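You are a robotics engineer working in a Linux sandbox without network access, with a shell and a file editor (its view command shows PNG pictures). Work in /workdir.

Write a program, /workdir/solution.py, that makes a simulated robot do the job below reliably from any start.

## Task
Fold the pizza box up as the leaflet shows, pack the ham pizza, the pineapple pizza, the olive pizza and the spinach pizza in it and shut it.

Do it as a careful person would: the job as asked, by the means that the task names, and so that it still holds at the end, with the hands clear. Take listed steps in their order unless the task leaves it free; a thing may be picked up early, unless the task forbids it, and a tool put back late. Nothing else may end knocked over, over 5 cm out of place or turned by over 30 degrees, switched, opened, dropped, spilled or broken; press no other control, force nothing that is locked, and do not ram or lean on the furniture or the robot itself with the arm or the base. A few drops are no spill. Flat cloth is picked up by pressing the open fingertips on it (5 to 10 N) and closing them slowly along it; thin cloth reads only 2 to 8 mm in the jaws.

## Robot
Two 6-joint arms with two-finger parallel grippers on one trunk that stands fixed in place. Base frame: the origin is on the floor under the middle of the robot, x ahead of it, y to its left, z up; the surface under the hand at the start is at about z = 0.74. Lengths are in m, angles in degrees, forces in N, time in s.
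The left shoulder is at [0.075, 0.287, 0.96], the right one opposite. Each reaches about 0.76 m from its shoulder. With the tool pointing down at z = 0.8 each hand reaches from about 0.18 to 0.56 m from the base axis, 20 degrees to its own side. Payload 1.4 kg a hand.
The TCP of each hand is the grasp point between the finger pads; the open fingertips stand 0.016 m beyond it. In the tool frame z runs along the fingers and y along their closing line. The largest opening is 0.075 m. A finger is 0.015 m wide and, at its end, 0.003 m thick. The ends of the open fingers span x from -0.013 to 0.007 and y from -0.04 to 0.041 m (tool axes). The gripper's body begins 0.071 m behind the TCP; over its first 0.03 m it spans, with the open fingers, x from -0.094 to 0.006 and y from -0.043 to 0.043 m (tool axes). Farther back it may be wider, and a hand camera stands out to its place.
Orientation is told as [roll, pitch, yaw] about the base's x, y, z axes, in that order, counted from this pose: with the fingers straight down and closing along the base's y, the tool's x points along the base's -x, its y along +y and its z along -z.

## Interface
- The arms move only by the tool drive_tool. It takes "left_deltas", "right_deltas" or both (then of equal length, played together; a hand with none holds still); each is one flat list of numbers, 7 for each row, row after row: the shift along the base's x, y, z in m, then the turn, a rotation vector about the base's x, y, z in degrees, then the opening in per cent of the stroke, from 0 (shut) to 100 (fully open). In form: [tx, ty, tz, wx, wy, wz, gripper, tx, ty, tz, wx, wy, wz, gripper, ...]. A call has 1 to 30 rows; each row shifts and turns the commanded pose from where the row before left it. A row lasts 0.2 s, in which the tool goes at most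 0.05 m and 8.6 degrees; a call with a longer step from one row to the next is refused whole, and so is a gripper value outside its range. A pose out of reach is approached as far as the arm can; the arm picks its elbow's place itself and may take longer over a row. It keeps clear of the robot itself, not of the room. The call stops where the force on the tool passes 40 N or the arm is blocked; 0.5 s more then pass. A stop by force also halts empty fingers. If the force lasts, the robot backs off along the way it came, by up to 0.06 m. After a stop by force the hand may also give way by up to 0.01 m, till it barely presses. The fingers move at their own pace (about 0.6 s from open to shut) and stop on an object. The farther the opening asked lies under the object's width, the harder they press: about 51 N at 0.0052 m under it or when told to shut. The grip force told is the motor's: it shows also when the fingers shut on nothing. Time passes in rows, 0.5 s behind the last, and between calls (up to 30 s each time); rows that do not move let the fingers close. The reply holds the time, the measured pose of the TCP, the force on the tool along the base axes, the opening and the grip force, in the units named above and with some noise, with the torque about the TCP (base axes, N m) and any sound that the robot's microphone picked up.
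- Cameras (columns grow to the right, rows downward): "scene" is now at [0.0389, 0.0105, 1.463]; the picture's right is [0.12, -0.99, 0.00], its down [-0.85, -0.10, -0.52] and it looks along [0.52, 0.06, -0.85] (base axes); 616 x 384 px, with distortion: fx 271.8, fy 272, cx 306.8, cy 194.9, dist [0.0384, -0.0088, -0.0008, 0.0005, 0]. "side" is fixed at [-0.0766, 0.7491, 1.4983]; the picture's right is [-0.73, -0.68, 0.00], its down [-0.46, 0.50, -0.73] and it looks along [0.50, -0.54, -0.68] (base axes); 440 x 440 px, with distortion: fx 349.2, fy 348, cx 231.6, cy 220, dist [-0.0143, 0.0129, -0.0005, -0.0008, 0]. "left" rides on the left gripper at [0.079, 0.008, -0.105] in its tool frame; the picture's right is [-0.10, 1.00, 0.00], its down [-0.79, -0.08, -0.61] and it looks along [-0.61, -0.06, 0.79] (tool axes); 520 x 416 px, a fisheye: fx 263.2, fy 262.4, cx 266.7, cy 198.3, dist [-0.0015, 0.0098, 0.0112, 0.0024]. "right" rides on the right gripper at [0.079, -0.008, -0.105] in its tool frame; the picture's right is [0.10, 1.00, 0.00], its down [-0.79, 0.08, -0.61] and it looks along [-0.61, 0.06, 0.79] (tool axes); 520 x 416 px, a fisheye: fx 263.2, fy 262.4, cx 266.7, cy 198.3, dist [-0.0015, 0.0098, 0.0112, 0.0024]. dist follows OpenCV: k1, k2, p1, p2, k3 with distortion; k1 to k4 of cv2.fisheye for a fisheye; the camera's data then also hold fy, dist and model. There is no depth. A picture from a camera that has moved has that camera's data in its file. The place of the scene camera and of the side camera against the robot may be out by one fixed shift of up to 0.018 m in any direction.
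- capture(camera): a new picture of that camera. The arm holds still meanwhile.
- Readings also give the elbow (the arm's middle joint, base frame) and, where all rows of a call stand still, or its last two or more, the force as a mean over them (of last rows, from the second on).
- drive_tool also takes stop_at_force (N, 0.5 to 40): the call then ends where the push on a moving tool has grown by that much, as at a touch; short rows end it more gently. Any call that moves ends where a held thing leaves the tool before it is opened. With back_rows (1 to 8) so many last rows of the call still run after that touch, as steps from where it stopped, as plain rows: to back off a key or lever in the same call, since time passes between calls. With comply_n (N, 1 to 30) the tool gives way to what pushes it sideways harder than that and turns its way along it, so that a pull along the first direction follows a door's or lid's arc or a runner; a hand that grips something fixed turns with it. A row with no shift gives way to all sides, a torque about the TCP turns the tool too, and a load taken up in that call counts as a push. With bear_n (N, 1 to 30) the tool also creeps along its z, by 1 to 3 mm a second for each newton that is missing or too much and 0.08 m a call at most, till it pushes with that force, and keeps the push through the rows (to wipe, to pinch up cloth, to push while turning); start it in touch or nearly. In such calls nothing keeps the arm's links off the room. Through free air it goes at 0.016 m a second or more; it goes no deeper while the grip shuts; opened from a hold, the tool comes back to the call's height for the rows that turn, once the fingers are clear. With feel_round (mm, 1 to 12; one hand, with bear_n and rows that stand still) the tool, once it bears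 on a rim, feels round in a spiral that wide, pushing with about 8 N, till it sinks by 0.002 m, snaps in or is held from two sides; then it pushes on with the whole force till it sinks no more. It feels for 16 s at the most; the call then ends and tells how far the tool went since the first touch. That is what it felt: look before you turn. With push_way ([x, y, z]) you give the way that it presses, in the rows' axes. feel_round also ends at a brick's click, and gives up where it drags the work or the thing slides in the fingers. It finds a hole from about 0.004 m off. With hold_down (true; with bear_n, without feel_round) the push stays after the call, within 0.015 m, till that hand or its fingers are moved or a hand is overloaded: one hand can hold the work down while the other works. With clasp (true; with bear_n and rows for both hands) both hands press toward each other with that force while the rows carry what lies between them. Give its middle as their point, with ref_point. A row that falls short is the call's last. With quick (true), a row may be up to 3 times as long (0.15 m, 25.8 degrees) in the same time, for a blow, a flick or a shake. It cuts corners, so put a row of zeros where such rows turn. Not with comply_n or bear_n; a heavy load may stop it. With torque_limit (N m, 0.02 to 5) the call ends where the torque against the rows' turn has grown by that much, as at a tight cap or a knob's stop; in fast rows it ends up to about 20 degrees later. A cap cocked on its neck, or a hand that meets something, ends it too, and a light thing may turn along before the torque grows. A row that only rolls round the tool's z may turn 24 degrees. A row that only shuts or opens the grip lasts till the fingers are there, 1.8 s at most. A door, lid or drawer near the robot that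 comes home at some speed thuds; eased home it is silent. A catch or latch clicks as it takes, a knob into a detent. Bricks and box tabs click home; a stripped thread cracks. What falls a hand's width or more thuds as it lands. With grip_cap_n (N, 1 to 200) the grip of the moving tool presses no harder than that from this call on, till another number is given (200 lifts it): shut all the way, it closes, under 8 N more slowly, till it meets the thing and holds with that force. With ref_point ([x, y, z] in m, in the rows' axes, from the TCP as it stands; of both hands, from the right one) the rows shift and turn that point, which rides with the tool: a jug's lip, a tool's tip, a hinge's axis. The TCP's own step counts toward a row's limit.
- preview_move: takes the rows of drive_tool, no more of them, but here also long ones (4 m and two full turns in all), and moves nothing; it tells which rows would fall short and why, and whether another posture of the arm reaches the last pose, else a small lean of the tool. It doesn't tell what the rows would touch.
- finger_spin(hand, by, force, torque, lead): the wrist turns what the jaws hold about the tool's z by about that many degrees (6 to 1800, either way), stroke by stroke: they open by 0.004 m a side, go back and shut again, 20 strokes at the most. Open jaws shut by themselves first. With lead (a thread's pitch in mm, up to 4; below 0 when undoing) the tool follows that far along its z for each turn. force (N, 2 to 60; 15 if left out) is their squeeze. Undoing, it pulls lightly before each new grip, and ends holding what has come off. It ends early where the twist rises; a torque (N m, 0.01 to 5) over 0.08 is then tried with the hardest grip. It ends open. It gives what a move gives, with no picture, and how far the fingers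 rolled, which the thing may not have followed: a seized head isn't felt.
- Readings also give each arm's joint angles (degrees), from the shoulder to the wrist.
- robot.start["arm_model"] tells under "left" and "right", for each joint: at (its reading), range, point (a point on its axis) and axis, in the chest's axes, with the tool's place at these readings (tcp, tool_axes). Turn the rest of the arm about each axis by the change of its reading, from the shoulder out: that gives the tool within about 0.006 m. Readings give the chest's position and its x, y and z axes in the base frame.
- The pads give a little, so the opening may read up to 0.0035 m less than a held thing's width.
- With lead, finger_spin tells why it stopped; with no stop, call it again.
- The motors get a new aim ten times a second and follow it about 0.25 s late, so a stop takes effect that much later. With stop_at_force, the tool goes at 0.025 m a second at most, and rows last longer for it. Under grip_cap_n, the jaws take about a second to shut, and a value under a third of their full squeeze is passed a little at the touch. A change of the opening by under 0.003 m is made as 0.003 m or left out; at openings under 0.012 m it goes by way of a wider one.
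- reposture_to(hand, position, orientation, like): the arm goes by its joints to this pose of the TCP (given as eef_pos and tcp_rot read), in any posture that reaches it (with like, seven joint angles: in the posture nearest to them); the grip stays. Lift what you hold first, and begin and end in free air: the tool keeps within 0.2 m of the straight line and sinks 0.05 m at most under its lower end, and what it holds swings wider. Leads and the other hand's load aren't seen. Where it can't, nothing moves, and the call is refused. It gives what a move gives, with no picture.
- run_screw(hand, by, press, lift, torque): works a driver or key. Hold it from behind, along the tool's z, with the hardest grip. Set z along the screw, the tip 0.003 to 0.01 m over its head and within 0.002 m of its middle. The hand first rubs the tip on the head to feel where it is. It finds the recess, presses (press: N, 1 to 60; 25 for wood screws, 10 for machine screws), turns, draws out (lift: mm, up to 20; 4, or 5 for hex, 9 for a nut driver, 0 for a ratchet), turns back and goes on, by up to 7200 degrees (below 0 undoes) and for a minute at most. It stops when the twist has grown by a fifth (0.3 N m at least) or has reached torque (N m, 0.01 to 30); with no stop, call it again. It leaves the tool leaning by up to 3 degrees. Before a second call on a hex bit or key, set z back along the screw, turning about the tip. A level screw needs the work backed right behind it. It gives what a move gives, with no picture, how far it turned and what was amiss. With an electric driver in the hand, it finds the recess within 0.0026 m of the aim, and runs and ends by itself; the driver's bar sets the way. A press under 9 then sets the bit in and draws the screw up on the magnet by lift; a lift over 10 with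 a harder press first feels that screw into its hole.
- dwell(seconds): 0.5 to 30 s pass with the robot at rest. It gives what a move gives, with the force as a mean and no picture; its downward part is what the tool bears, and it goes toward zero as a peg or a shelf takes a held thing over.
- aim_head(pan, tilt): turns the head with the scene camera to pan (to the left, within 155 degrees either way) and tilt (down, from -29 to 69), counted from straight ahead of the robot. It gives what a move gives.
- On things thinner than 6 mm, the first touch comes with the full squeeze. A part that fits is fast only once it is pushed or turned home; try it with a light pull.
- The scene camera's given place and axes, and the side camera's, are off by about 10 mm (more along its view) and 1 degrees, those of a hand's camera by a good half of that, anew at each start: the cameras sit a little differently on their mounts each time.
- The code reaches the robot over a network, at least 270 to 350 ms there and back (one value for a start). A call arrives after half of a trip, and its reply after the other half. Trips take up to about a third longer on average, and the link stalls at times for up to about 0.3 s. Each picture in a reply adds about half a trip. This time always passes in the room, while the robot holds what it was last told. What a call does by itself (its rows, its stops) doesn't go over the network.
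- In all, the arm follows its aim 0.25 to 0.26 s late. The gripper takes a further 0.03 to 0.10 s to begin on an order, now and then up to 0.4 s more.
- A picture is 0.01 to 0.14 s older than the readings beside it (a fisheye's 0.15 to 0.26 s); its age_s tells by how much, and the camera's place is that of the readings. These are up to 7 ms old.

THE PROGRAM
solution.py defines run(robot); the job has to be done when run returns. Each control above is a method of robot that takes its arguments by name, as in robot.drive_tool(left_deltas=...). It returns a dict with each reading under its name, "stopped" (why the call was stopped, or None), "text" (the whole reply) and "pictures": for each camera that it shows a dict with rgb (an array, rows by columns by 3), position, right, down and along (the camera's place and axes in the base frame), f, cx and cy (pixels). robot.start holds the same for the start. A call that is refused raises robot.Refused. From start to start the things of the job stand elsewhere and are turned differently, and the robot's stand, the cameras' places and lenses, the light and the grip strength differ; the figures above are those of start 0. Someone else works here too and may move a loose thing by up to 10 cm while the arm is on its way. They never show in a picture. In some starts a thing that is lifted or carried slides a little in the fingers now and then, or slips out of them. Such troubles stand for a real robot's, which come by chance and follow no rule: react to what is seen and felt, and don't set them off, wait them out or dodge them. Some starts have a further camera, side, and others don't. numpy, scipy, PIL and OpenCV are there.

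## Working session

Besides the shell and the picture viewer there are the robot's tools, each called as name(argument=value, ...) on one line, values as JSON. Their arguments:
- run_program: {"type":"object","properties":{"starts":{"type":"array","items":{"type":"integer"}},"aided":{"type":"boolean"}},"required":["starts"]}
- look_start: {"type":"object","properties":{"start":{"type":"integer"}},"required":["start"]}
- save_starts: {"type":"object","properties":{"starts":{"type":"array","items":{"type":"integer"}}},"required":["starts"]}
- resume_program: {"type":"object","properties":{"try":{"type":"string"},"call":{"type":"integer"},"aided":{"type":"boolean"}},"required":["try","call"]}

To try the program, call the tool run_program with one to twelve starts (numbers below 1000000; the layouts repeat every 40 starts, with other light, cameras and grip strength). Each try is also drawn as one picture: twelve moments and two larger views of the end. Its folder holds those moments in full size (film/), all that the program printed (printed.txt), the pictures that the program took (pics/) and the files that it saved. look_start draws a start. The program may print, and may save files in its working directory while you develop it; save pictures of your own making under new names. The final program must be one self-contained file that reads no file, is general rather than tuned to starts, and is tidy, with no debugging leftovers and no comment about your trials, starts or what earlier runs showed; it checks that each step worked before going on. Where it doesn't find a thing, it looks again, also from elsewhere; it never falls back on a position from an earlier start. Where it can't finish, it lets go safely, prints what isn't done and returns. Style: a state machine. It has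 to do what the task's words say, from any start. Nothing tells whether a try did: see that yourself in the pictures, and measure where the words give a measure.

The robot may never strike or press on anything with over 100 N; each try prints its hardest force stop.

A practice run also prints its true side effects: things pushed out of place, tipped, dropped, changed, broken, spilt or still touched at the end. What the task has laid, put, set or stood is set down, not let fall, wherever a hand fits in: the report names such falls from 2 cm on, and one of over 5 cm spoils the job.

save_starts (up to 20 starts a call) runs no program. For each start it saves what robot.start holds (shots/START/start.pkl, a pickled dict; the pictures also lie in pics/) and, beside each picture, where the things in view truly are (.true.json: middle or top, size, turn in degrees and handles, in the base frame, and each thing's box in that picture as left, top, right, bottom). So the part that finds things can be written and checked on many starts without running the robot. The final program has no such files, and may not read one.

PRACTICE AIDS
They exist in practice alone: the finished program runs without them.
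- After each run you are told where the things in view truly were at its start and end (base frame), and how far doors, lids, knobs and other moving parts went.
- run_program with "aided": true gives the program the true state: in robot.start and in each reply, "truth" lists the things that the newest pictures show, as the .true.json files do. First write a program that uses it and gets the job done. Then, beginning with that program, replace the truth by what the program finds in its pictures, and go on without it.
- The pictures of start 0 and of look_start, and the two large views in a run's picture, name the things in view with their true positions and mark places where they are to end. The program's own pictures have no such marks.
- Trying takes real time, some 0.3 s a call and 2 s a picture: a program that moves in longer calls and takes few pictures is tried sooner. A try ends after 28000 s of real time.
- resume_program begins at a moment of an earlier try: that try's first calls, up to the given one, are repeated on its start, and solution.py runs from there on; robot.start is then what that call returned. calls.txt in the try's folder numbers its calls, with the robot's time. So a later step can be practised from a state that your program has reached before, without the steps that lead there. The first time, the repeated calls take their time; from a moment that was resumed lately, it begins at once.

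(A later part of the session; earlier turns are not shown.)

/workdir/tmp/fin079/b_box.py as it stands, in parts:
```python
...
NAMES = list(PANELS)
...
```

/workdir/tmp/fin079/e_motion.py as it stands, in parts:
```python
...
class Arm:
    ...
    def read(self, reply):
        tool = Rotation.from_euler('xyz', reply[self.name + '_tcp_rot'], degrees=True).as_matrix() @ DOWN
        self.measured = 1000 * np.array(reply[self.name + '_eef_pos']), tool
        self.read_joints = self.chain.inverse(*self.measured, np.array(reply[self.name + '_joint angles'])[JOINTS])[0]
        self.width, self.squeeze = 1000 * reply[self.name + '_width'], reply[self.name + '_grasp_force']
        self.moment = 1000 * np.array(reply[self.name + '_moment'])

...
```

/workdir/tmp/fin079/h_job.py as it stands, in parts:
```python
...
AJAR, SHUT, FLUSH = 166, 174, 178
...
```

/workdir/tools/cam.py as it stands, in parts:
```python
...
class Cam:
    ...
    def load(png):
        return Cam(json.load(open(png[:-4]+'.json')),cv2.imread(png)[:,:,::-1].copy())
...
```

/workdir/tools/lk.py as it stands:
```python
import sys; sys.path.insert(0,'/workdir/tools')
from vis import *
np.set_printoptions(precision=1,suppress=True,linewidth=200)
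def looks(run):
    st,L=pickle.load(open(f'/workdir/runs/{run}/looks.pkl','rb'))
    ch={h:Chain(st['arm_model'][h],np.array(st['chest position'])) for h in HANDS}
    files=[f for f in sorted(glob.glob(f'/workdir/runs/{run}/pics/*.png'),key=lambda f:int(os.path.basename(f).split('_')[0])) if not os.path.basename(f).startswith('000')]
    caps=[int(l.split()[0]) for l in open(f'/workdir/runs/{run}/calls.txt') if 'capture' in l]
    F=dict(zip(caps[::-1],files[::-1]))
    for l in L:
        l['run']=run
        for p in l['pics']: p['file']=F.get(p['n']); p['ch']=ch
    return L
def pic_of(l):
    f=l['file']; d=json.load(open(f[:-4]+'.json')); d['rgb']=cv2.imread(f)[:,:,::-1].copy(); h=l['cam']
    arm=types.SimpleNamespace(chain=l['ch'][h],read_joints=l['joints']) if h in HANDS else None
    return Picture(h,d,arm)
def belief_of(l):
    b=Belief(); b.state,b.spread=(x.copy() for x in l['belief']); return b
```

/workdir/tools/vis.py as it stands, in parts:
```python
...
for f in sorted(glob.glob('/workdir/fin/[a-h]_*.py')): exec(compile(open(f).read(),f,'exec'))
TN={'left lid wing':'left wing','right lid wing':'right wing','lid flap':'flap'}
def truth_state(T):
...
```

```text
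truly, at the start (base frame, m): pizza box middle [0.379, 0.2, 0.741], turned -106.0 degrees; ham pizza middle [0.477, -0.109, 0.759], turned 102.0 degrees; pizza box inside top [0.381, 0.199, 0.743], turned -106.0 degrees; pineapple pizza middle [0.495, -0.197, 0.759], turned 172.0 degrees; olive pizza middle [0.565, -0.091, 0.759], turned -118.0 degrees; spinach pizza middle [0.583, -0.179, 0.759], turned -48.0 degrees; pizza box right side middle [0.347, 0.086, 0.741], turned to 0.0 degrees (shut 90.0, open 0.0); pizza box right front ear middle [0.237, 0.118, 0.741], turned to -0.0 degrees (shut 90.0, open 0.0); pizza box front wall middle [0.27, 0.231, 0.741], turned to -0.0 degrees (shut 90.0, open 0.0); pizza box wall top middle [0.244, 0.238, 0.741], turned to -0.0 degrees (shut 90.0, open 0.0); pizza box right back ear middle [0.456, 0.056, 0.741], turned to 0.0 degrees (shut 90.0, open 0.0); pizza box inner wall middle [0.218, 0.245, 0.741], turned to -0.0 degrees (shut 90.0, open 0.0); pizza box back wall middle [0.488, 0.169, 0.741], turned to -0.0 degrees (shut 90.0, open 0.0); pizza box left side middle [0.411, 0.314, 0.741], turned to 0.0 degrees (shut 90.0, open 0.0); pizza box left front ear middle [0.301, 0.345, 0.741], turned to -0.0 degrees (shut 90.0, open 0.0); small beech board middle [0.53, -0.144, 0.745], turned 102.0 degrees
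truly, at the end (base frame, m): pizza box middle [0.299, 0.025, 0.741], turned -48.0 degrees; ham pizza middle [0.301, 0.076, 0.752], turned 94.0 degrees; pizza box inside top [0.301, 0.026, 0.743], turned -48.0 degrees; pineapple pizza middle [0.347, 0.022, 0.752], turned -145.0 degrees; olive pizza middle [0.248, 0.026, 0.752], turned -73.0 degrees; spinach pizza middle [0.298, -0.024, 0.752], turned -6.0 degrees; pizza box left lid wing middle [0.372, 0.211, 0.844], turned to 91.1 degrees (shut 90.0, open 0.0); pizza box lid flap middle [0.478, 0.185, 0.902], turned to 78.9 degrees (shut 90.0, open 0.0); pizza box lid middle [0.44, 0.151, 0.828], turned to 5.7 degrees (shut 90.0, open 0.0); pizza box left back ear middle [0.317, 0.131, 0.766], turned to 92.5 degrees (shut 90.0, open 0.0); pizza box left side middle [0.236, 0.095, 0.766], turned to 89.7 degrees (shut 90.0, open 0.0); pizza box back wall middle [0.38, 0.097, 0.756], turned to 37.2 degrees (shut 90.0, open 0.0); pizza box right front ear middle [0.279, -0.081, 0.766], turned to 89.6 degrees (shut 90.0, open 0.0)
truly, parts that move: pizza box right side turns from 90 (shut) to 0 (open) degrees: 0 at the start, 0 to 142 on the way, 89 at the end; pizza box right front ear turns from 90 (shut) to 0 (open) degrees: -0 at the start, -12.4 to 137 on the way, 89.6 at the end; pizza box front wall turns from 90 (shut) to 0 (open) degrees: -0 at the start, -1 to 90.7 on the way, 89.4 at the end; pizza box wall top turns from 90 (shut) to 0 (open) degrees: -0 at the start, -0.1 to 87.4 on the way, 85.5 at the end; pizza box right back ear turns from 90 (shut) to 0 (open) degrees: 0 at the start, -12.6 to 155.9 on the way, 91.3 at the end; pizza box inner wall turns from 90 (shut) to 0 (open) degrees: -0 at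 the start, -0.5 to 123.9 on the way, 93.6 at the end; pizza box back wall turns from 90 (shut) to 0 (open) degrees: -0 at the start, -1.5 to 90.6 on the way, 37.2 at the end; pizza box left side turns from 90 (shut) to 0 (open) degrees: 0 at the start, 0 to 142.1 on the way, 89.7 at the end

start 68: the program ran to its end; ended at 675 s after 278 calls; force stops 0; side effects: none; picture: runs/079_start68/film.png
truly, at the start (base frame, m): pizza box middle [0.43, 0.242, 0.741], turned -102.0 degrees; ham pizza middle [0.436, 0.0, 0.759], turned 79.0 degrees; pizza box inside top [0.431, 0.241, 0.743], turned -102.0 degrees; pineapple pizza middle [0.418, -0.088, 0.759], turned 149.0 degrees; olive pizza middle [0.524, -0.017, 0.759], turned -141.0 degrees; spinach pizza middle [0.507, -0.105, 0.759], turned -71.0 degrees; small beech board middle [0.471, -0.052, 0.745], turned 79.0 degrees; pizza box right front ear middle [0.293, 0.151, 0.741], turned to -0.0 degrees (shut 90.0, open 0.0); pizza box front wall middle [0.319, 0.266, 0.741], turned to -0.0 degrees (shut 90.0, open 0.0); pizza box wall top middle [0.292, 0.271, 0.741], turned to -0.0 degrees (shut 90.0, open 0.0); pizza box inner wall middle [0.266, 0.277, 0.741], turned to 0.0 degrees (shut 90.0, open 0.0); pizza box right side middle [0.405, 0.126, 0.741], turned to 0.0 degrees (shut 90.0, open 0.0); pizza box right back ear middle [0.515, 0.103, 0.741], turned to 0.0 degrees (shut 90.0, open 0.0); pizza box left front ear middle [0.342, 0.381, 0.741], turned to -0.0 degrees (shut 90.0, open 0.0); pizza box left side middle [0.455, 0.357, 0.741], turned to 0.0 degrees (shut 90.0, open 0.0); pizza box back wall middle [0.54, 0.218, 0.741], turned to -0.0 degrees (shut 90.0, open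 0.0)
truly, at the end (base frame, m): pizza box middle [0.31, 0.228, 0.741], turned -99.0 degrees; ham pizza middle [0.436, 0.0, 0.759], turned 79.0 degrees; pizza box inside top [0.312, 0.228, 0.743], turned -99.0 degrees; pineapple pizza middle [0.418, -0.088, 0.759], turned 149.0 degrees; olive pizza middle [0.524, -0.017, 0.759], turned -141.0 degrees; spinach pizza middle [0.507, -0.105, 0.759], turned -71.0 degrees; pizza box left front ear middle [0.212, 0.341, 0.765], turned to 0.3 degrees (shut 90.0, open 0.0); pizza box left side middle [0.326, 0.323, 0.766], turned to 84.1 degrees (shut 90.0, open 0.0); pizza box front wall middle [0.199, 0.246, 0.742], turned to 0.2 degrees (shut 90.0, open 0.0); pizza box wall top middle [0.171, 0.25, 0.742], turned to -0.1 degrees (shut 90.0, open 0.0); pizza box inner wall middle [0.145, 0.254, 0.742], turned to -0.0 degrees (shut 90.0, open 0.0); pizza box left back ear middle [0.437, 0.305, 0.765], turned to 0.5 degrees (shut 90.0, open 0.0); pizza box right front ear middle [0.182, 0.151, 0.765], turned to 0.2 degrees (shut 90.0, open 0.0); pizza box back wall middle [0.422, 0.21, 0.742], turned to 0.0 degrees (shut 90.0, open 0.0); pizza box right side middle [0.295, 0.133, 0.766], turned to 84.2 degrees (shut 90.0, open 0.0); napkin middle [0.586, -0.298, 0.759], its own corners [[0.569, -0.376, 0.741], [0.507, -0.278, 0.741], [0.677, -0.201, 0.741], [0.71, -0.379, 0.741]], 32% lying open
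truly, parts that move: pizza box right front ear turns from 90 (shut) to 0 (open) degrees: -0 at the start, -13.4 to 0.2 on the way, 0.2 at the end; pizza box front wall turns from 90 (shut) to 0 (open) degrees: -0 at the start, -0 to 0.4 on the way, 0.2 at the end; pizza box wall top turns from 90 (shut) to 0 (open) degrees: -0 at the start, -0.1 to -0 on the way, -0.1 at the end; pizza box inner wall turns from 90 (shut) to 0 (open) degrees: 0 at the start, 0 to 0 on the way, -0 at the end; pizza box right side turns from 90 (shut) to 0 (open) degrees: 0 at the start, 0 to 142.4 on the way, 84.2 at the end; pizza box right back ear turns from 90 (shut) to 0 (open) degrees: 0 at the start, -13.6 to 0.3 on the way, 0.2 at the end; pizza box left front ear turns from 90 (shut) to 0 (open) degrees: -0 at the start, -11.2 to 0.4 on the way, 0.3 at the end; pizza box left side turns from 90 (shut) to 0 (open) degrees: 0 at the start, 0 to 141.4 on the way, 84.1 at the end

start 69: the program ran to its end; ended at 2310 s after 907 calls; force stops 2, the hardest at 44 N; side effects: none; picture: runs/079_start69/film.png
truly, at the start (base frame, m): pizza box middle [0.302, 0.081, 0.741], turned -66.0 degrees; ham pizza middle [0.408, -0.257, 0.759], turned -90.0 degrees; pizza box inside top [0.304, 0.081, 0.743], turned -66.0 degrees; pineapple pizza middle [0.408, -0.167, 0.759], turned -20.0 degrees; olive pizza middle [0.318, -0.257, 0.759], turned 50.0 degrees; spinach pizza middle [0.318, -0.167, 0.759], turned 120.0 degrees; pizza box front wall middle [0.199, 0.035, 0.741], turned to -0.0 degrees (shut 90.0, open 0.0); pizza box right side middle [0.35, -0.027, 0.741], turned to 0.0 degrees (shut 90.0, open 0.0); pizza box wall top middle [0.174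, 0.024, 0.741], turned to -0.0 degrees (shut 90.0, open 0.0); pizza box right front ear middle [0.245, -0.074, 0.741], turned to -0.0 degrees (shut 90.0, open 0.0); pizza box inner wall middle [0.149, 0.013, 0.741], turned to -0.0 degrees (shut 90.0, open 0.0); pizza box left side middle [0.254, 0.189, 0.741], turned to 0.0 degrees (shut 90.0, open 0.0); pizza box back wall middle [0.406, 0.127, 0.741], turned to -0.0 degrees (shut 90.0, open 0.0); small beech board middle [0.363, -0.212, 0.745], turned -90.0 degrees; pizza box left front ear middle [0.149, 0.142, 0.741], turned to -0.0 degrees (shut 90.0, open 0.0); pizza box right back ear middle [0.453, 0.019, 0.741], turned to 0.0 degrees (shut 90.0, open 0.0)
truly, at the end (base frame, m): pizza box middle [0.354, 0.034, 0.741], turned -61.0 degrees; ham pizza middle [0.404, 0.022, 0.752], turned -54.0 degrees; pizza box inside top [0.355, 0.034, 0.743], turned -61.0 degrees; pineapple pizza middle [0.37, 0.082, 0.752], turned 10.0 degrees; olive pizza middle [0.346, -0.015, 0.752], turned 81.0 degrees; spinach pizza middle [0.308, 0.048, 0.752], turned 150.0 degrees; small beech board middle [0.363, -0.212, 0.745], turned -90.0 degrees; napkin middle [0.536, -0.448, 0.759], its own corners [[0.519, -0.526, 0.741], [0.457, -0.428, 0.741], [0.627, -0.351, 0.741], [0.66, -0.529, 0.741]], 32% lying open; pizza box left lid wing middle [0.313, 0.113, 0.775], turned to 90.6 degrees (shut 90.0, open 0.0); pizza box left side middle [0.308, 0.116, 0.766], turned to 89.7 degrees (shut 90.0, open 0.0); pizza box left back ear middle [0.395, 0.134, 0.766], turned to 91.6 degrees (shut 90.0, open 0.0); box leaflet middle [0.68, 0.489, 0.873], turned -108.0 degrees
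truly, parts that move: pizza box front wall turns from 90 (shut) to 0 (open) degrees: -0 at the start, -1.7 to 90.6 on the way, 89.5 at the end; pizza box right side turns from 90 (shut) to 0 (open) degrees: 0 at the start, 0 to 141.7 on the way, 89.3 at the end; pizza box wall top turns from 90 (shut) to 0 (open) degrees: -0 at the start, -0.1 to 83.2 on the way, 80.6 at the end; pizza box right front ear turns from 90 (shut) to 0 (open) degrees: -0 at the start, -11.8 to 141.8 on the way, 89.6 at the end; pizza box inner wall turns from 90 (shut) to 0 (open) degrees: -0 at the start, -0 to 136 on the way, 98.4 at the end; pizza box left side turns from 90 (shut) to 0 (open) degrees: 0 at the start, 0 to 142.2 on the way, 89.7 at the end; pizza box back wall turns from 90 (shut) to 0 (open) degrees: -0 at the start, -2.1 to 38.1 on the way, 37.7 at the end; pizza box left front ear turns from 90 (shut) to 0 (open) degrees: -0 at the start, -12.9 to 142.6 on the way, 89.6 at the end
```

```bash
cd /workdir; for s in 57 58 59 60 61 62 63 64 65 66 68 69; do echo "--- $s: $(grep -h ' == ' runs/079_start$s/dev.txt | awk '{printf "%s:%s ", substr($3,1,5), $4}')"; grep -h 'PRINT\|CRASH' runs/079_start$s/dev.txt | cut -c1-150 | sed 's/PRINT Setback in//'; done
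```

```text
--- 57: SURVE:54s SIDES:378s SECON:431s EARS:930s INNER:1181s FRONT:1311s LOCK:1440s LID_E:1984s BACK_:2077s PACK:2227s 
324  folding the ears in: the right front ear does not stay in
964  shutting the lid: the lid does not stay shut
1008  shutting the lid: the lid does not come along
1040  shutting the lid: the lid does not come along
1085  shutting the lid: the lid does not come along
--- 58: SURVE:47s SIDES:396s SECON:453s EARS:902s INNER:1222s FRONT:1315s LOCK:1426s LID_E:2029s BACK_:2119s PACK:2282s 
959  shutting the lid: the lid does not come along
999  shutting the lid: the right hand falls short
1031  shutting the lid: the lid does not come along
1071  shutting the lid: the left hand falls short
--- 59: SURVE:44s SIDES:307s SECON:367s EARS:925s INNER:1236s FRONT:1360s LOCK:1463s LID_E:1888s BACK_:1983s PACK:2139s 
170  folding the ears in: the right back ear is not where it should be
308  folding the ears in: the left front ear is not where it should be
874  shutting the lid: the lid does not come along
926  shutting the lid: the lid does not stay shut
958  shutting the lid: the lid does not come along
990  shutting the lid: the lid does not come along
--- 60: SURVE:40s SIDES:289s SECON:347s EARS:752s INNER:961s FRONT:1078s 
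464  locking the inner wall over the ears: stopped in row 8 (right hand): the arm was blocked (hand on something outside); the command
492  locking the inner wall over the ears: stopped in row 8 (right hand): the arm was blocked (hand on something outside); the command
509  locking the inner wall over the ears: stopped in row 8 (right hand): the arm was blocked (hand on something outside); the command
526  locking the inner wall over the ears: stopped in row 8 (right hand): the arm was blocked (hand on something outside); the command
--- 61: SURVE:43s SIDES:299s SECON:331s EARS:725s INNER:1039s FRONT:1130s LOCK:1247s LID_E:1700s BACK_:1793s PACK:1954s SHUT:2115s 
871 PRINT The box is folded, packed and shut.
--- 62: SURVE:44s SIDES:360s SECON:413s EARS:824s INNER:1098s 
704  raising the front wall: stopped in row 3 (left hand): the force on the tool passed its limit at 40 N (the readings are from after
1050  raising the front wall: the front wall does not stay up
1398  raising the front wall: the front wall does not stay up
--- 63: SURVE:41s SIDES:314s SECON:368s EARS:743s INNER:952s FRONT:1077s LOCK:1301s LID_E:1782s BACK_:1873s PACK:2031s 
461  locking the inner wall over the ears: the inner wall does not roll over
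887  shutting the lid: the lid does not come along
931  shutting the lid: the lid does not come along
978  shutting the lid: the lid does not come along
1024  shutting the lid: the lid does not come along
--- 64: SURVE:41s SIDES:353s SECON:395s EARS:762s INNER:1011s FRONT:1236s LOCK:1389s LID_E:1850s BACK_:1942s PACK:2095s 
499  locking the inner wall over the ears: stopped in row 3 (left hand): the force on the tool passed its limit at 42 N (the readings 
882  shutting the lid: the lid does not come along
929  shutting the lid: the lid does not come along
963  shutting the lid: the left hand falls short
986  shutting the lid: the right hand falls short
--- 65: SURVE:39s SIDES:288s SECON:347s EARS:822s INNER:1100s FRONT:1220s LOCK:1350s LID_E:2018s BACK_:2110s PACK:2271s SHUT:2459s 
179  folding the ears in: the right back ear is not where it should be
977 PRINT The box is folded, packed and shut.
--- 66: SURVE:40s SIDES:316s SECON:369s EARS:754s INNER:1097s FRONT:1273s LOCK:1398s LID_E:2159s BACK_:2252s PACK:2417s 
923  folding up the wings and the flap of the lid: the flap is not where it should be
1090  shutting the lid: the lid does not come along
1112  shutting the lid: the left hand falls short
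1135  shutting the lid: the left hand falls short
1157  shutting the lid: the right hand falls short
--- 68: SURVE:41s SIDES:340s SECON:399s 
185  folding the ears in: the right back ear is not where it should be
215  folding the ears in: the right back ear is not where it should be
245  folding the ears in: the right back ear is not where it should be
275  folding the ears in: the right back ear is not where it should be
--- 69: SURVE:42s SIDES:312s SECON:350s EARS:758s INNER:1123s FRONT:1305s LOCK:1406s LID_E:1861s BACK_:1955s PACK:2129s SHUT:2310s 
396  creasing the inner wall: stopped in row 2 (left hand): the force on the tool passed its limit at 44 N (the readings are from afte
907 PRINT The box is folded, packed and shut.
```

```bash
cd /workdir; for s in 57 58 59 63 64 66 61 65 69; do echo "--- $s"; awk '/== PACK/{f=1} f' runs/079_start$s/dev.txt | awk '/PRINT/{c++} c<1 || /PRINT/' | grep -v CHECKP | head -34 | cut -c1-170; done
```

```text
--- 57
920 == PACK 2227s [344 144 1] 
921 CARRY [340. 180.  20.] [35. 94. 28.]
922 go R[-115 -603 242] e[0 -1 2] F[-5 2 -3] w75/0 |  
923 go L[28 67 109] e[-4 0 -4] F[-1 -1 -4] w75/0 |  
925 SEE 925 left  sh 0.91 err [-2.4 -2.  -0.1]  0.3s
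926 go L[26 91 76] e[-6 -1 -7] F[0 1 -4] w40/0 |  
927 do L[26 91 22] e[-7 -1 -6] F[1 0 -3] w40/0 |  
928 do L[28 94 28] e[0 2 0] F[0 0 6] w2/29 | 348 145 1 
929 do L[29 96 26] e[-4 1 -2] F[-4 3 4] w2/29 | 341 180 19 
930 do L[41 91 100] e[9 -4 7] F[0 0 3] w26/0 |  
931 go L[31 64 108] e[-2 -1 -5] F[3 -4 0] w74/0 |  
933 SEE 933 left  sh 0.92 err [-1.3 -1.  -0.8]  0.2s
933 ARRANGE Lid  2 room 21
934 go R[-45 -234 101] e[0 -1 1] F[8 2 1] w75/0 |  
937 go L[-76 1 203] e[-5 1 -2] F[-1 -1 3] w74/0 |  
939 SEE 936 right back wall sh 0.95 0.93 a=39/-2 err [-1.6 -0.2 -1. ]  17.8s
940 go R[-58 -107 114] e[1 -3 0] F[9 2 -1] w0/42 |  
941 do R[-57 -80 60] e[2 -1 1] F[-2 -1 -3] w0/42 |  
942 do R[-60 -81 42] e[-2 -3 -2] F[-2 1 -11] w0/42 |  
943 go L[276 -5 165] e[-4 0 7] F[-5 3 -2] w74/0 |  
944 do L[275 -6 108] e[-6 -1 -4] F[15 -5 3] w74/0 |  
945 do L[19 -9 131] e[8 -1 2] F[-6 2 -3] w75/2 | 325 182 26 lid=39 rw=74
946 do R[-60 -146 110] e[3 1 -1] F[0 -1 5] w0/42 |  
947 go R[-58 -235 99] e[2 -2 -1] F[-7 0 0] w75/0 |  
951 SEE 951 left lid sh 0.81 0.62 a=40 err [-2.4 -1.4 -0.9] bw+51 rw+4 1.5s
952 do L[21 -8 123] e[12 -12 10] F[-5 4 -4] w75/2 | 304 167 27 lid=42
956 SEE 956 left lid sh 0.82 0.70 a=41 err [-3.3 -2.9 -1.3] bw+52 1.2s
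957 do L[23 -9 114] e[39 -14 45] F[8 -8 -22] w55/4 | 291 154 27 iw=91 bw=90 flap=99
958 do L[3 -14 245] e[-2 -6 0] F[0 1 2] w75/0 | 287 150 26 lid=20 flap=78
959 go R[-22 -225 99] e[1 1 -1] F[-8 -2 1] w75/0 |  
962 go L[-57 8 200] e[-6 1 -5] F[0 6 -2] w75/0 |  
964 SEE 961 right back wall sh 0.91 0.92 a=39/20 err [-0.7 -1.5  0.4] lbe+4 rbe+3 bw-50 rw-4 12.7s
964 PRINT Setback in shutting the lid: the lid does not stay shut
1008 PRINT Setback in shutting the lid: the lid does not come along
--- 58
927 == PACK 2282s [315 7 10] 
928 CARRY [320.   0.  30.] [35. 94. 28.]
929 go R[-156 -446 241] e[-1 1 1] F[0 -2 3] w74/0 |  
930 go L[37 53 110] e[-1 -4 -3] F[-1 0 -3] w75/0 |  
932 SEE 932 left  sh 0.91 err [ 4.7 -7.3 -0.5] iw+3 lw+8 flap+4 0.2s
933 go L[37 83 80] e[-2 -3 -3] F[-2 5 2] w40/0 |  
934 do L[35 85 23] e[-4 -1 -5] F[1 0 -3] w40/0 |  
935 do L[38 88 26] e[-1 0 -2] F[-1 4 5] w2/26 | 316 5 10 
936 do L[33 85 28] e[2 0 0] F[-1 5 2] w2/25 | 320 10 31 
937 do L[36 75 98] e[5 -10 5] F[-1 -1 2] w26/0 |  
938 go L[29 53 110] e[-1 -2 -3] F[0 -8 1] w75/0 |  
940 SEE 940 left  sh 0.90 err [ 5.8 -6.6 -1.1] iw+3 lw+8 flap+4 0.2s
940 ARRANGE Lid  2 room 19
941 go R[-45 -240 99] e[-2 1 -1] F[2 -1 -2] w74/0 |  
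944 go L[-70 -9 203] e[-2 -2 -2] F[-1 -9 3] w75/0 |  
946 SEE 943 right back wall sh 0.86 0.84 a=40/1 err [ 4.6 -7.1 -1.2] iw+3 bw+7 lid-8 lw+14 flap+5 31.9s
947 go R[-56 -114 114] e[1 -1 0] F[6 -2 -1] w0/44 |  
948 do R[-58 -88 57] e[-1 -1 -2] F[0 1 -3] w0/45 |  
949 !! ached as far as the arm can: row 2 (row 2: the arm would meet the other arm; short by 0.003 m and 0.0 degrees)
949 do R[-56 -87 47] e[0 0 3] F[2 0 -3] w0/44 |  
950 go L[270 -16 175] e[-3 -2 5] F[-3 6 -3] w75/0 |  
951 do L[271 -16 121] e[-2 -2 -3] F[8 -10 2] w75/0 |  
952 do L[49 -18 137] e[19 1 8] F[-5 1 -7] w75/2 | 293 -12 57 bw=90 lid=22 rw=71
953 do R[-71 -122 105] e[7 3 -7] F[-1 -1 3] w0/44 | 291 -17 56 rw=78
954 go R[-101 -203 94] e[2 6 -6] F[-5 5 1] w75/0 |  
958 SEE 958 left lid FAIL err [ 34.6  19.9 -26.2] iw+3 lid-23 lw+14 flap+5 2.0s
959 do L[27 -11 242] e[-1 -10 -3] F[-3 -6 3] w75/0 | 283 -30 53 lid=10
959 PRINT Setback in shutting the lid: the lid does not come along
999 PRINT Setback in shutting the lid: the right hand falls short
1031 PRINT Setback in shutting the lid: the lid does not come along
1071 PRINT Setback in shutting the lid: the left hand falls short
--- 59
854 == PACK 2139s [345 108 22] 
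855 ARRANGE Lid  2 room 28
856 go R[-44 -234 98] e[-1 1 -2] F[-8 0 1] w75/0 |  
859 go L[-75 7 192] e[-5 8 -13] F[1 -3 0] w75/0 |  
861 SEE 858 right back wall sh 0.89 0.87 a=37/3 err [ 1.2 -3.4 -0.7] rbe+4 wt+9 iw-7 lid+3 lw+12 flap-4 32.8s
862 go R[-55 -110 115] e[1 -2 1] F[8 0 -1] w0/44 |  
863 do R[-56 -83 59] e[0 0 0] F[-1 2 -3] w0/43 |  
864 do R[-58 -86 41] e[-2 -3 -3] F[2 1 -10] w0/44 |  
865 go L[271 -1 169] e[-4 6 2] F[-5 4 -2] w75/0 |  
866 do L[272 -3 119] e[-3 5 -2] F[12 -6 3] w75/0 |  
867 do L[-5 3 120] e[-6 6 -9] F[-5 5 -2] w75/0 |  lid=54 rw=88
868 do R[-49 -148 110] e[6 2 -1] F[0 0 3] w0/44 |  
869 go R[-42 -236 100] e[-1 0 0] F[-7 1 0] w75/0 |  
873 SEE 873 left lid FAIL err [ 3.2 -2.4 -0.7] rbe+4 wt+9 iw-7 bw+50 lid-50 lw+12 rw-7 flap-4 8.7s
874 do L[-38 1 237] e[2 -1 -8] F[0 -1 2] w75/0 | 340 107 23 
874 PRINT Setback in shutting the lid: the lid does not come along
926 PRINT Setback in shutting the lid: the lid does not stay shut
958 PRINT Setback in shutting the lid: the lid does not come along
990 PRINT Setback in shutting the lid: the lid does not come along
--- 63
855 == PACK 2031s [337 145 2] 
856 CARRY [340. 160.  20.] [35. 94. 28.]
857 go R[-116 -601 242] e[2 1 2] F[-5 1 -2] w75/0 |  
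858 go L[33 61 106] e[-7 2 -7] F[0 0 -3] w75/0 |  
860 SEE 860 left  sh 0.91 err [ 7.2 -3.8 -0.4] wt+3 flap+4 0.2s
861 go L[34 90 76] e[-8 1 -7] F[0 1 -4] w40/0 |  
862 do L[34 90 20] e[-9 0 -8] F[0 1 -3] w40/0 |  
863 do L[36 89 30] e[-1 4 2] F[2 1 5] w2/27 | 344 149 3 
864 do L[34 88 29] e[0 4 1] F[-4 3 5] w2/27 | 339 170 21 
865 do L[45 83 99] e[11 -1 6] F[0 1 3] w26/0 |  
866 go L[32 59 108] e[-1 5 -5] F[3 -4 0] w75/0 |  
868 SEE 868 left  sh 0.95 err [ 8.9 -4.  -1.9] wt+3 flap+4 0.3s
868 ARRANGE Lid  2 room 15
869 go R[-43 -239 100] e[-2 -1 0] F[8 2 0] w75/0 |  
872 go L[-64 3 201] e[-1 8 -4] F[-1 -2 4] w75/0 |  
874 SEE 871 right back wall sh 0.90 0.84 a=38/-1 err [ 7.8 -4.8 -1.8] wt+3 lw+7 29.9s
875 go R[-52 -115 114] e[0 -4 0] F[8 2 0] w0/35 |  
876 do R[-54 -87 61] e[-2 -2 2] F[0 2 -3] w0/35 |  
877 do R[-57 -89 43] e[-5 -3 -1] F[1 2 -11] w0/34 |  
878 go L[283 -12 164] e[-4 4 6] F[-4 4 -2] w75/0 |  
879 do L[283 -14 109] e[-4 3 -4] F[14 -6 2] w75/0 |  
880 do L[22 -12 128] e[3 2 -1] F[-6 4 -3] w75/0 | 323 169 28 lid=41 rw=77
881 do R[-52 -150 111] e[5 2 0] F[1 -1 3] w0/35 |  
882 go R[-57 -240 101] e[-1 -2 1] F[-7 0 1] w75/0 |  
886 SEE 886 left lid FAIL err [24.8 -3.8 -8.8] wt+3 bw+52 lid-43 lw+7 rw+6 5.4s
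887 do L[7 -9 240] e[3 -2 -5] F[0 -1 3] w75/0 | 305 160 27 wt=85 lid=19
887 PRINT Setback in shutting the lid: the lid does not come along
931 PRINT Setback in shutting the lid: the lid does not come along
978 PRINT Setback in shutting the lid: the lid does not come along
1024 PRINT Setback in shutting the lid: the lid does not come along
--- 64
862 == PACK 2095s [351 93 18] 
863 ARRANGE Lid  2 room 21
864 go R[-40 -220 101] e[2 1 1] F[-6 0 1] w75/0 |  
867 go L[-77 11 201] e[0 1 -4] F[0 -1 -2] w75/0 |  
869 SEE 866 right back wall sh 0.91 0.86 a=39/-3 err [-8.3  8.8  2.1] flap+7 30.5s
870 go R[-55 -98 112] e[1 -2 -2] F[8 1 -1] w0/44 |  
871 do R[-55 -73 58] e[2 -1 -1] F[-2 1 -2] w0/44 |  
872 do R[-58 -73 43] e[-1 -2 -1] F[-3 1 -12] w0/44 |  
873 go L[275 23 148] e[-2 1 -9] F[-11 6 -2] w75/0 |  
874 do L[277 23 109] e[0 1 -4] F[11 -7 2] w75/0 |  
875 do L[50 -2 148] e[34 -1 19] F[-8 1 -7] w75/2 | 327 95 29 lid=18 rw=54
876 do R[-48 -119 110] e[4 4 -1] F[1 -1 4] w0/44 | 311 75 36 bw=91 lid=23 rw=75
877 go R[-58 -212 100] e[2 -1 0] F[-7 3 1] w75/0 |  
881 SEE 881 left lid FAIL err [ 32.7  27.8 -15.9] lid-27 flap+6 1.9s
882 do L[38 -1 245] e[6 -12 0] F[-1 -2 3] w75/0 | 295 60 32 lid=9
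882 PRINT Setback in shutting the lid: the lid does not come along
929 PRINT Setback in shutting the lid: the lid does not come along
963 PRINT Setback in shutting the lid: the left hand falls short
986 PRINT Setback in shutting the lid: the right hand falls short
--- 66
1070 == PACK 2417s [344 67 28] 
1071 ARRANGE Lid  0 room 27
1072 go R[-29 -221 101] e[-1 1 1] F[8 -5 1] w75/0 |  
1075 go L[-67 9 201] e[0 -1 -4] F[1 -8 3] w75/0 |  
1077 SEE 1074 right back wall sh 0.95 0.95 a=37/1 err [-4.1 13.4  2.2] wt+3 15.0s
1078 go R[-48 -96 114] e[0 -3 0] F[9 -2 0] w0/45 |  
1079 do R[-49 -70 59] e[0 -2 0] F[-1 2 -2] w0/44 |  
1080 do R[-51 -71 40] e[-2 -2 -4] F[2 0 -11] w0/44 |  
1081 go L[282 27 151] e[-1 2 -9] F[-9 10 -2] w75/0 |  
1082 do L[283 25 109] e[0 1 -6] F[9 -8 2] w75/0 |  
1083 do L[54 6 142] e[26 9 13] F[-6 4 -6] w75/0 | 316 64 41 bw=91 lid=22 rw=60
1084 do R[-26 -121 109] e[6 2 -2] F[0 0 3] w0/44 | 298 33 47 lid=18 rw=76
1085 go R[-42 -208 100] e[0 1 0] F[-6 3 0] w74/0 |  
1089 SEE 1089 left lid FAIL err [ 41.9  47.4 -16.8] wt+3 lid-17 rw+6 4.2s
1090 do L[38 12 240] e[3 -9 -5] F[-1 -6 3] w75/0 | 299 25 42 lid=6
1090 PRINT Setback in shutting the lid: the lid does not come along
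1112 PRINT Setback in shutting the lid: the left hand falls short
1135 PRINT Setback in shutting the lid: the left hand falls short
1157 PRINT Setback in shutting the lid: the right hand falls short
--- 61
823 == PACK 1954s [370 61 20] 
824 CARRY [340. 100.  20.] [35. 94. 28.]
825 go R[-301 -445 243] e[-1 0 3] F[0 -1 5] w75/0 |  
826 go L[28 71 106] e[-4 6 -7] F[-2 -1 -2] w75/0 |  
828 SEE 828 left  sh 0.90 err [-2.3 -1.6 -1.5] rw-4 0.2s
829 go L[29 97 77] e[-6 5 -6] F[-2 6 1] w40/0 |  
830 do L[29 97 18] e[-6 5 -10] F[1 2 -2] w40/0 |  
831 do L[28 91 28] e[-1 0 0] F[1 2 4] w2/25 | 372 64 18 
832 do L[28 92 27] e[-4 5 -1] F[-3 5 3] w2/25 | 340 107 20 
833 do L[40 82 99] e[7 -6 6] F[2 0 3] w26/0 |  
834 go L[31 62 103] e[-2 5 -10] F[3 -6 2] w75/0 |  
836 SEE 836 left  sh 0.87 err [-2.3 -2.2 -1.2] rw-4 0.4s
836 ARRANGE Lid  2 room 30
837 go R[-50 -236 101] e[-2 -3 1] F[1 0 -3] w75/0 |  
840 go L[-76 4 202] e[-3 4 -3] F[-1 -3 4] w75/0 |  
842 SEE 839 right back wall sh 0.93 0.92 a=36/0 err [-3.  -2.9 -1.2] rbe+3 rw+8 13.2s
843 go R[-61 -109 114] e[0 -4 0] F[7 1 0] w0/39 |  
844 do R[-60 -83 61] e[1 -3 2] F[0 2 -3] w0/39 |  
845 do R[-62 -81 42] e[-2 -1 -2] F[-1 1 -12] w0/39 |  
846 go L[274 -3 164] e[-5 5 7] F[-4 3 -2] w75/0 |  
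847 do L[277 -5 111] e[-2 3 -1] F[13 -8 2] w75/0 |  
848 do L[-9 4 122] e[-6 6 -7] F[-4 5 -3] w75/1 | 338 107 20 lid=53 flap=72
849 do R[-52 -146 109] e[8 3 -2] F[1 -1 4] w0/39 |  
850 go R[-46 -237 101] e[1 -3 1] F[-6 1 2] w75/0 |  
854 SEE 854 left lid sh 0.74 0.67 a=54 err [-2.5 -2.4 -0.6] rbe+3 bw+52 rw+3 1.6s
855 do L[-19 4 106] e[-2 5 -6] F[-2 4 -3] w75/2 |  lid=62
859 SEE 859 left lid sh 0.71 0.60 a=60 err [-0.4 -3.  -0.5] rbe+3 bw+55 flap-3 5.2s
860 do L[-31 4 64] e[0 6 -5] F[2 -6 -7] w53/0 |  lid=87 flap=98
862 do L[-11 5 48] e[5 0 -4] F[2 -2 -9] w75/0 | 325 95 22 lid=92 flap=88
863 do L[-47 2 239] e[1 -4 -6] F[0 -2 2] w75/0 |  
864 go R[-35 -229 101] e[0 -1 1] F[8 0 0] w75/0 |  
867 go L[-56 11 200] e[-2 4 -5] F[-1 -1 -2] w75/0 |  
869 SEE 866 right back wall sh 0.87 0.80 a=91/89 err [-1.9 -0.9 -0.4] rbe+3 iw+5 bw+54 lid-3 rw+3 flap-10 23.2s
870 go L[54 373 234] e[-4 3 -6] F[0 2 3] w75/0 |  
--- 65
929 == PACK 2271s [348 79 20] 
930 CARRY [340. 100.  20.] [35. 94. 28.]
931 go R[-287 -470 243] e[-1 0 3] F[-1 0 2] w75/0 |  
932 go L[33 72 108] e[-1 0 -5] F[0 -1 -4] w75/0 |  
934 SEE 934 left  sh 0.94 err [-0.4  2.4 -0.4] rbe+5 flap+4 0.2s
935 go L[33 97 78] e[-3 0 -5] F[-1 3 -2] w40/0 |  
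936 do L[32 98 21] e[-4 1 -7] F[0 1 -3] w40/0 |  
937 do L[31 95 28] e[2 1 0] F[-2 1 6] w2/28 | 355 83 20 
938 do L[30 98 27] e[1 -1 -1] F[-4 5 4] w2/29 | 345 97 19 
939 do L[40 90 100] e[10 -9 7] F[1 0 3] w26/0 |  
940 go L[31 69 108] e[0 0 -5] F[3 -5 0] w75/0 |  
942 SEE 942 left  sh 0.89 err [ 0.5  1.9 -0.1] rbe+5 flap+4 0.4s
942 ARRANGE Lid  2 room 0
943 go R[-41 -233 99] e[-1 -1 -1] F[0 0 -3] w75/0 |  
946 go L[-69 1 201] e[0 0 -4] F[0 -1 4] w75/0 |  
948 SEE 945 right back wall sh 0.90 0.85 a=37/-1 err [-4.2  0.4  0.2] rbe+5 flap+6 27.3s
949 go R[-57 -106 114] e[1 -3 0] F[7 2 -1] w0/42 |  
950 do R[-59 -80 59] e[-1 -1 0] F[-2 2 -2] w0/42 |  
951 do R[-60 -81 43] e[-1 -2 -1] F[-2 2 -13] w0/41 |  
952 go L[277 5 140] e[-4 2 -14] F[-10 6 -1] w75/0 |  
953 do L[279 4 98] e[-2 1 -11] F[4 -1 0] w75/0 |  
954 do L[-8 6 124] e[-3 4 -5] F[-4 5 -1] w75/0 |  lid=53
955 do R[-52 -143 110] e[6 2 -1] F[0 -1 3] w0/42 |  
956 go R[-44 -234 100] e[0 -2 0] F[-7 0 1] w75/0 |  
960 SEE 960 left lid sh 0.67 0.55 a=45 err [-3.2 -0.4 -0.1] rbe+5 bw+59 lid-8 lw-8 flap+8 1.8s
961 do L[-18 5 106] e[-4 5 -6] F[-3 5 0] w75/0 | 343 97 19 lid=64
965 SEE 965 left lid sh 0.74 0.63 a=61 err [-1.5 -0.2  0.2] rbe+5 bw+54 lw-5 2.1s
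966 do L[-30 6 68] e[0 5 -1] F[2 -5 -5] w53/0 |  lid=86 flap=93
968 do L[-10 4 49] e[4 -1 -3] F[1 -1 -7] w74/0 | 327 88 22 lid=93 flap=87
969 do L[-43 -2 239] e[5 -8 -6] F[0 -1 2] w74/0 |  
970 go R[-38 -229 100] e[-3 -1 0] F[1 1 2] w75/0 |  
973 go L[-52 6 198] e[2 0 -7] F[-1 0 -3] w74/0 |  
975 SEE 972 right back wall sh 0.88 0.87 a=89/91 err [-0.8  0.4  0.1] rbe+4 bw+52 lw-4 rw+3 flap-12 29.2s
976 go L[58 376 236] e[-1 -1 -4] F[0 0 4] w74/0 |  
--- 69
858 == PACK 2129s [368 33 17] 
859 CARRY [340.  40.  30.] [35. 94. 28.]
860 go R[-267 -433 244] e[0 1 4] F[-1 -1 4] w75/0 |  
861 go L[20 76 110] e[1 -1 -3] F[0 0 -3] w74/0 |  
863 SEE 863 left  sh 0.91 err [-18.1   5.9   0.5] wt+8 iw-6 lw+4 0.3s
864 go L[18 102 80] e[0 -3 -3] F[-4 6 1] w39/0 |  
865 do L[14 105 23] e[-5 0 -5] F[2 0 -3] w39/0 |  
866 do L[16 104 27] e[0 0 -1] F[0 1 5] w2/26 | 368 35 16 
867 do L[16 107 26] e[1 -1 -2] F[-3 5 3] w2/26 | 360 37 28 
868 do L[23 96 97] e[9 -10 4] F[-1 -1 3] w26/0 |  
869 go L[17 73 110] e[2 -3 -3] F[2 -6 1] w75/0 |  
871 SEE 871 left  sh 0.93 err [-19.3   4.1   0.7] wt+8 iw-6 lw+4 0.2s
871 ARRANGE Lid  2 room 28
872 go R[-52 -222 101] e[1 -1 1] F[6 -1 -1] w75/0 |  
875 go L[-84 8 202] e[2 -3 -3] F[0 -6 3] w75/0 |  
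877 SEE 874 right back wall sh 0.93 0.90 a=39/-3 err [-17.5   1.7   1.2] wt+8 iw-6 lid-3 lw+5 flap+4 15.9s
878 go R[-66 -100 114] e[1 -3 0] F[7 -2 0] w0/36 |  
879 do R[-68 -73 60] e[0 -1 1] F[0 1 -3] w0/36 |  
880 do R[-70 -73 42] e[-2 -1 -2] F[-1 2 -10] w0/36 |  
881 go L[268 12 145] e[-2 -3 -10] F[-9 10 -1] w75/0 |  
882 do L[269 12 102] e[-1 -3 -8] F[9 -6 3] w75/0 |  
883 do L[-13 12 131] e[1 3 2] F[-3 5 -1] w75/0 |  lid=48
884 do R[-59 -137 109] e[7 2 -2] F[0 0 3] w0/36 |  
885 go R[-48 -222 100] e[1 3 0] F[-6 1 0] w74/0 |  
889 SEE 889 left lid sh 0.69 0.62 a=45 err [-19.6   7.9   1.4] wt+8 iw-5 bw+55 lid-3 lw+10 rw-7 2.1s
890 do L[-25 13 114] e[1 -2 1] F[-2 6 0] w75/0 |  lid=59
894 SEE 894 left lid sh 0.71 0.61 a=57 err [-17.3   1.6   0.5] wt+8 iw-5 bw+54 lw+12 rw-7 8.9s
895 !! stopped in row 5 (left hand): the held thing left the tool; the commanded pose is now the 
896 do L[-42 14 73] e[0 3 4] F[1 -2 -3] w53/1 | 358 37 29 lid=80 flap=102
898 do L[-38 15 51] e[0 3 -1] F[1 -3 -4] w75/0 | 354 33 29 lid=91 flap=90
899 do L[-71 4 248] e[5 -10 3] F[0 -7 3] w75/0 |  rs=89
900 go R[-49 -222 99] e[1 0 -1] F[-7 2 0] w74/0 |  
903 go L[-77 12 205] e[1 1 0] F[-1 -1 -3] w75/0 |  
905 SEE 902 right back wall sh 0.83 0.74 a=92/86 err [-16.2   2.3   0.9] wt+9 iw-6 bw+54 lid-4 lw+16 rw-16 flap-13 26.9s
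```

```bash
cd /workdir; python3 - <<'E'
import pickle,glob,numpy as np,re,sys
sys.path.insert(0,'tools')
from vis import *
for d in sorted(glob.glob('runs/07[679]_start*')):
    try: ck=pickle.load(open(d+'/ck.pkl','rb'))
    except: continue
    c=[c for c in ck if c['state']=='SHUT']
    if not c: continue
    c=c[0]; T=c['T']; b=c['belief'][0]
    txt=open(d+'/dev.txt').read(); 
    print(d[5:], {k:round(T[k]['now']) for k in ('left wing','right wing','flap','left side','right side','left back ear','right back ear','back wall','lid')}.values(), 'belief lw rw', b[3+NAMES[1:].index('left wing')].round(), b[3+NAMES[1:].index('right wing')].round(), 'SHUTOK' if '== SHUT' in txt else 'fail', len(re.findall('Setback in shutting',txt)))
E
cat fin/b_box.py | sed -n 1,70p
```

```text
076_start1 dict_values([91, 81, 76, 91, 89, 94, 90, 39, 0]) belief lw rw 89.0 80.0 fail 3
076_start2 dict_values([81, 85, 77, 90, 89, 93, 91, 38, 0]) belief lw rw 78.0 85.0 fail 3
076_start3 dict_values([82, 91, 79, 89, 89, 95, 90, 39, 0]) belief lw rw 83.0 84.0 fail 3
076_start32 dict_values([80, 78, 77, 90, 90, 94, 90, 38, -1]) belief lw rw 76.0 78.0 fail 0
076_start33 dict_values([93, 75, 79, 90, 89, 84, 84, 12, 32]) belief lw rw 97.0 72.0 fail 2
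076_start37 dict_values([90, 86, 73, 89, 89, 94, 90, 40, 0]) belief lw rw 90.0 84.0 SHUTOK 0
076_start39 dict_values([91, 81, 75, 90, 89, 94, 92, 39, 0]) belief lw rw 93.0 79.0 fail 2
077_start46 dict_values([91, 92, 78, 89, 89, 94, 90, 39, 0]) belief lw rw 94.0 90.0 SHUTOK 0
077_start50 dict_values([91, 89, 77, 89, 89, 89, 89, 37, 0]) belief lw rw 92.0 88.0 SHUTOK 0
077_start52 dict_values([91, 82, 79, 90, 89, 94, 91, 38, -1]) belief lw rw 90.0 81.0 fail 1
077_start55 dict_values([91, 78, 80, 89, 89, 93, 88, 29, 14]) belief lw rw 95.0 76.0 fail 0
077_start56 dict_values([91, 86, 91, 89, 89, 90, 90, 39, 0]) belief lw rw 93.0 82.0 fail 0
079_start57 dict_values([91, 80, 76, 89, 89, 90, 90, 39, 0]) belief lw rw 87.0 79.0 fail 4
079_start58 dict_values([92, 80, 77, 90, 89, 93, 89, 34, 10]) belief lw rw 100.0 80.0 fail 4
079_start59 dict_values([91, 84, 76, 89, 89, 95, 90, 40, 0]) belief lw rw 92.0 82.0 fail 4
079_start61 dict_values([90, 90, 74, 89, 89, 95, 90, 39, 0]) belief lw rw 91.0 85.0 SHUTOK 0
079_start63 dict_values([91, 81, 82, 89, 89, 94, 90, 39, 0]) belief lw rw 93.0 80.0 fail 4
079_start64 dict_values([91, 78, 75, 89, 89, 92, 89, 38, 0]) belief lw rw 89.0 76.0 fail 4
079_start65 dict_values([91, 90, 76, 89, 89, 95, 91, 39, 0]) belief lw rw 94.0 86.0 SHUTOK 0
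079_start66 dict_values([91, 82, 79, 90, 89, 93, 91, 39, 0]) belief lw rw 88.0 82.0 fail 4
079_start69 dict_values([91, 92, 81, 89, 89, 94, 91, 38, 0]) belief lw rw 94.0 90.0 SHUTOK 0


# ---------------------------------------------------------------- the box

CARD = 3.0


def both_sides(name, parent, outline):
    mirrored = [(u, -v) for u, v in outline]
    return {'left ' + name: (parent.format('left'), outline), 'right ' + name: (parent.format('right'), mirrored)}


# Each panel of the blank: the panel that it hangs on, and its outline, beginning with its hinge.
PANELS = {
    'floor': (None, [(-89, -94), (-89, 94), (89, 94), (89, -94)]),
    **both_sides('side', 'floor', [(-86, 94), (86, 94), (86, 142), (-86, 142)]),
    **both_sides('front ear', '{} side', [(-86, 140), (-86, 97), (-146, 97), (-146, 131), (-126, 140)]),
    **both_sides('back ear', '{} side', [(86, 140), (86, 97), (141, 97), (141, 131), (121, 140)]),
    'front wall': ('floor', [(-89, -95), (-89, 95), (-137, 95), (-137, -95)]),
    'wall top': ('front wall', [(-137, -91.5), (-137, 91.5), (-144.5, 91.5), (-144.5, -91.5)]),
    'inner wall': ('wall top', [(-144.5, -91), (-144.5, 91), (-191, 88), (-191, -88)]),
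    'back wall': ('floor', [(89, -94.5), (89, 94.5), (137, 94.5), (137, -94.5)]),
    'lid': ('back wall', [(137, -90.5), (137, 90.5), (305, 90.5), (305, -90.5)]),
    **both_sides('wing', 'lid', [(297, 90.5), (143, 90.5), (152, 107), (168, 120), (186, 130), (283, 130)]),
    'flap': ('lid', [(305, -86.5), (305, 86.5), (345.5, 74), (345.5, -74)]),
}
NAMES = list(PANELS)
SLOTS = [((-82.7, 35), (-82.7, 68)), ((-82.7, -35), (-82.7, -68))]
CUT, INSIDE, OUTSIDE, SLOT = range(4)


class Blank:
    """The panels as a hinged body, with the edges, creases and slots that pictures show of it."""

    def __init__(self):
        self.outlines = [np.array([(u, v, 0) for u, v in outline], float) for _, outline in PANELS.values()]
        self.parents = [NAMES.index(parent) if parent else 0 for parent, _ in PANELS.values()]
        self.outward = []
        for corners in self.outlines:
            normals = unit(np.cross(np.roll(corners, -1, 0) - corners, UP))
            self.outward.append(normals * np.sign(normals[0] @ (corners[0] - corners.mean(0))))
        self.carries = np.eye(len(NAMES), dtype=bool)
        for k in range(1, len(NAMES)):
            self.carries[k] |= self.carries[self.parents[k]]
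        marks = [(0, SLOT, vec(*a, 0), vec(*b, 0), vec(1, 0, 0)) for a, b in SLOTS]
        for k, corners in enumerate(self.outlines[1:], 1):
            creases = (OUTSIDE,) if NAMES[k] == 'wall top' else (INSIDE, OUTSIDE)
            for i, (a, b) in enumerate(zip(corners, np.roll(corners, -1, 0))):
                pieces = round(np.linalg.norm(b - a) / 28)
                kinds = creases if i == 0 else () if self.bears_hinge(k, (a + b) / 2) else (CUT,)
                cuts = np.linspace(a, b, pieces + 1)
                marks += [(k, kind, *ends, self.outward[k][i]) for kind in kinds for ends in zip(cuts, cuts[1:])]
        self.panel, self.kind, starts, ends, self.across = map(np.array, zip(*marks))
        self.points = np.linspace(0.92 * starts + 0.08 * ends, 0.08 * starts + 0.92 * ends, 8, axis=1)

    def bears_hinge(self, k, point):
        return any(abs((point - self.outlines[j][0]) @ self.outward[j][0]) < 0.5
                   for j in range(1, len(NAMES)) if self.parents[j] == k)

    def pose(self, origin, axes, folds):
        """Turn and shift that take each panel from the blank to its place, and the hinges' points and axes."""
        turns, shifts, pivots, hinges = [axes], [origin + UP * CARD / 2], [], []
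        for k in range(1, len(NAMES)):
            turn, shift = turns[self.parents[k]], shifts[self.parents[k]]
            hinge = np.cross(UP, self.outward[k][0])
            pivots.append(turn @ self.outlines[k][0] + shift)
            hinges.append(turn @ hinge)
            turns.append(turn @ rotation(hinge * folds[k - 1]))
            shifts.append(pivots[-1] - turns[-1] @ self.outlines[k][0])
        return np.array(turns), np.array(shifts), np.array(pivots), np.array(hinges)
```

```bash
cd /workdir; ls runs/079_start63/pics | tail -32 | head -20; python3 - <<'E'
from PIL import Image
import glob,re
def f(s,n,c):
    L=sorted(glob.glob(f'/workdir/runs/079_start{s}/pics/*_{c}.png')); return L
import json
for s in (63,):
    print(open(f'/workdir/runs/079_start{s}/calls.txt').read().splitlines()[882:888])
E
cat tools/capt.py | head -20
```

```text
919_right.json
919_right.png
924_left.json
924_left.png
932_left.json
932_left.png
935_right.json
935_right.png
938_left.json
938_left.png
949_right.json
949_right.png
951_left.json
951_left.png
958_scene.json
958_scene.png
961_right.json
961_right.png
964_left.json
964_left.png
['883 2134.7 s drive_tool', '884 2135.0 s capture', '885 2136.2 s drive_tool', '886 2136.5 s capture', '887 2144.2 s drive_tool', '888 2147.6 s drive_tool']
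from lk import *
def files_of(run):
    files=[f for f in sorted(glob.glob(f'/workdir/runs/{run}/pics/*.png'),key=lambda f:int(os.path.basename(f).split('_')[0])) if not os.path.basename(f).startswith('000')]
    caps=[int(l.split()[0]) for l in open(f'/workdir/runs/{run}/calls.txt') if 'capture' in l]
    return dict(zip(caps[::-1],files[::-1]))
if __name__=='__main__':
    ims=[]
    for a in sys.argv[1:]:
        r,ns=a.split(':'); F=files_of(r)
        for n in ns.split(','):
            im=cv2.resize(cv2.imread(F[int(n)]),(520,416)); cv2.putText(im,r[9:]+':'+n,(5,20),0,.6,(255,255,255),2); ims.append(im)
    c=3 if len(ims)>4 else 2
    while len(ims)%c: ims.append(ims[0]*0)
    cv2.imwrite('/workdir/tmp/m.png',np.vstack([np.hstack(ims[k:k+c]) for k in range(0,len(ims),c)]))
```

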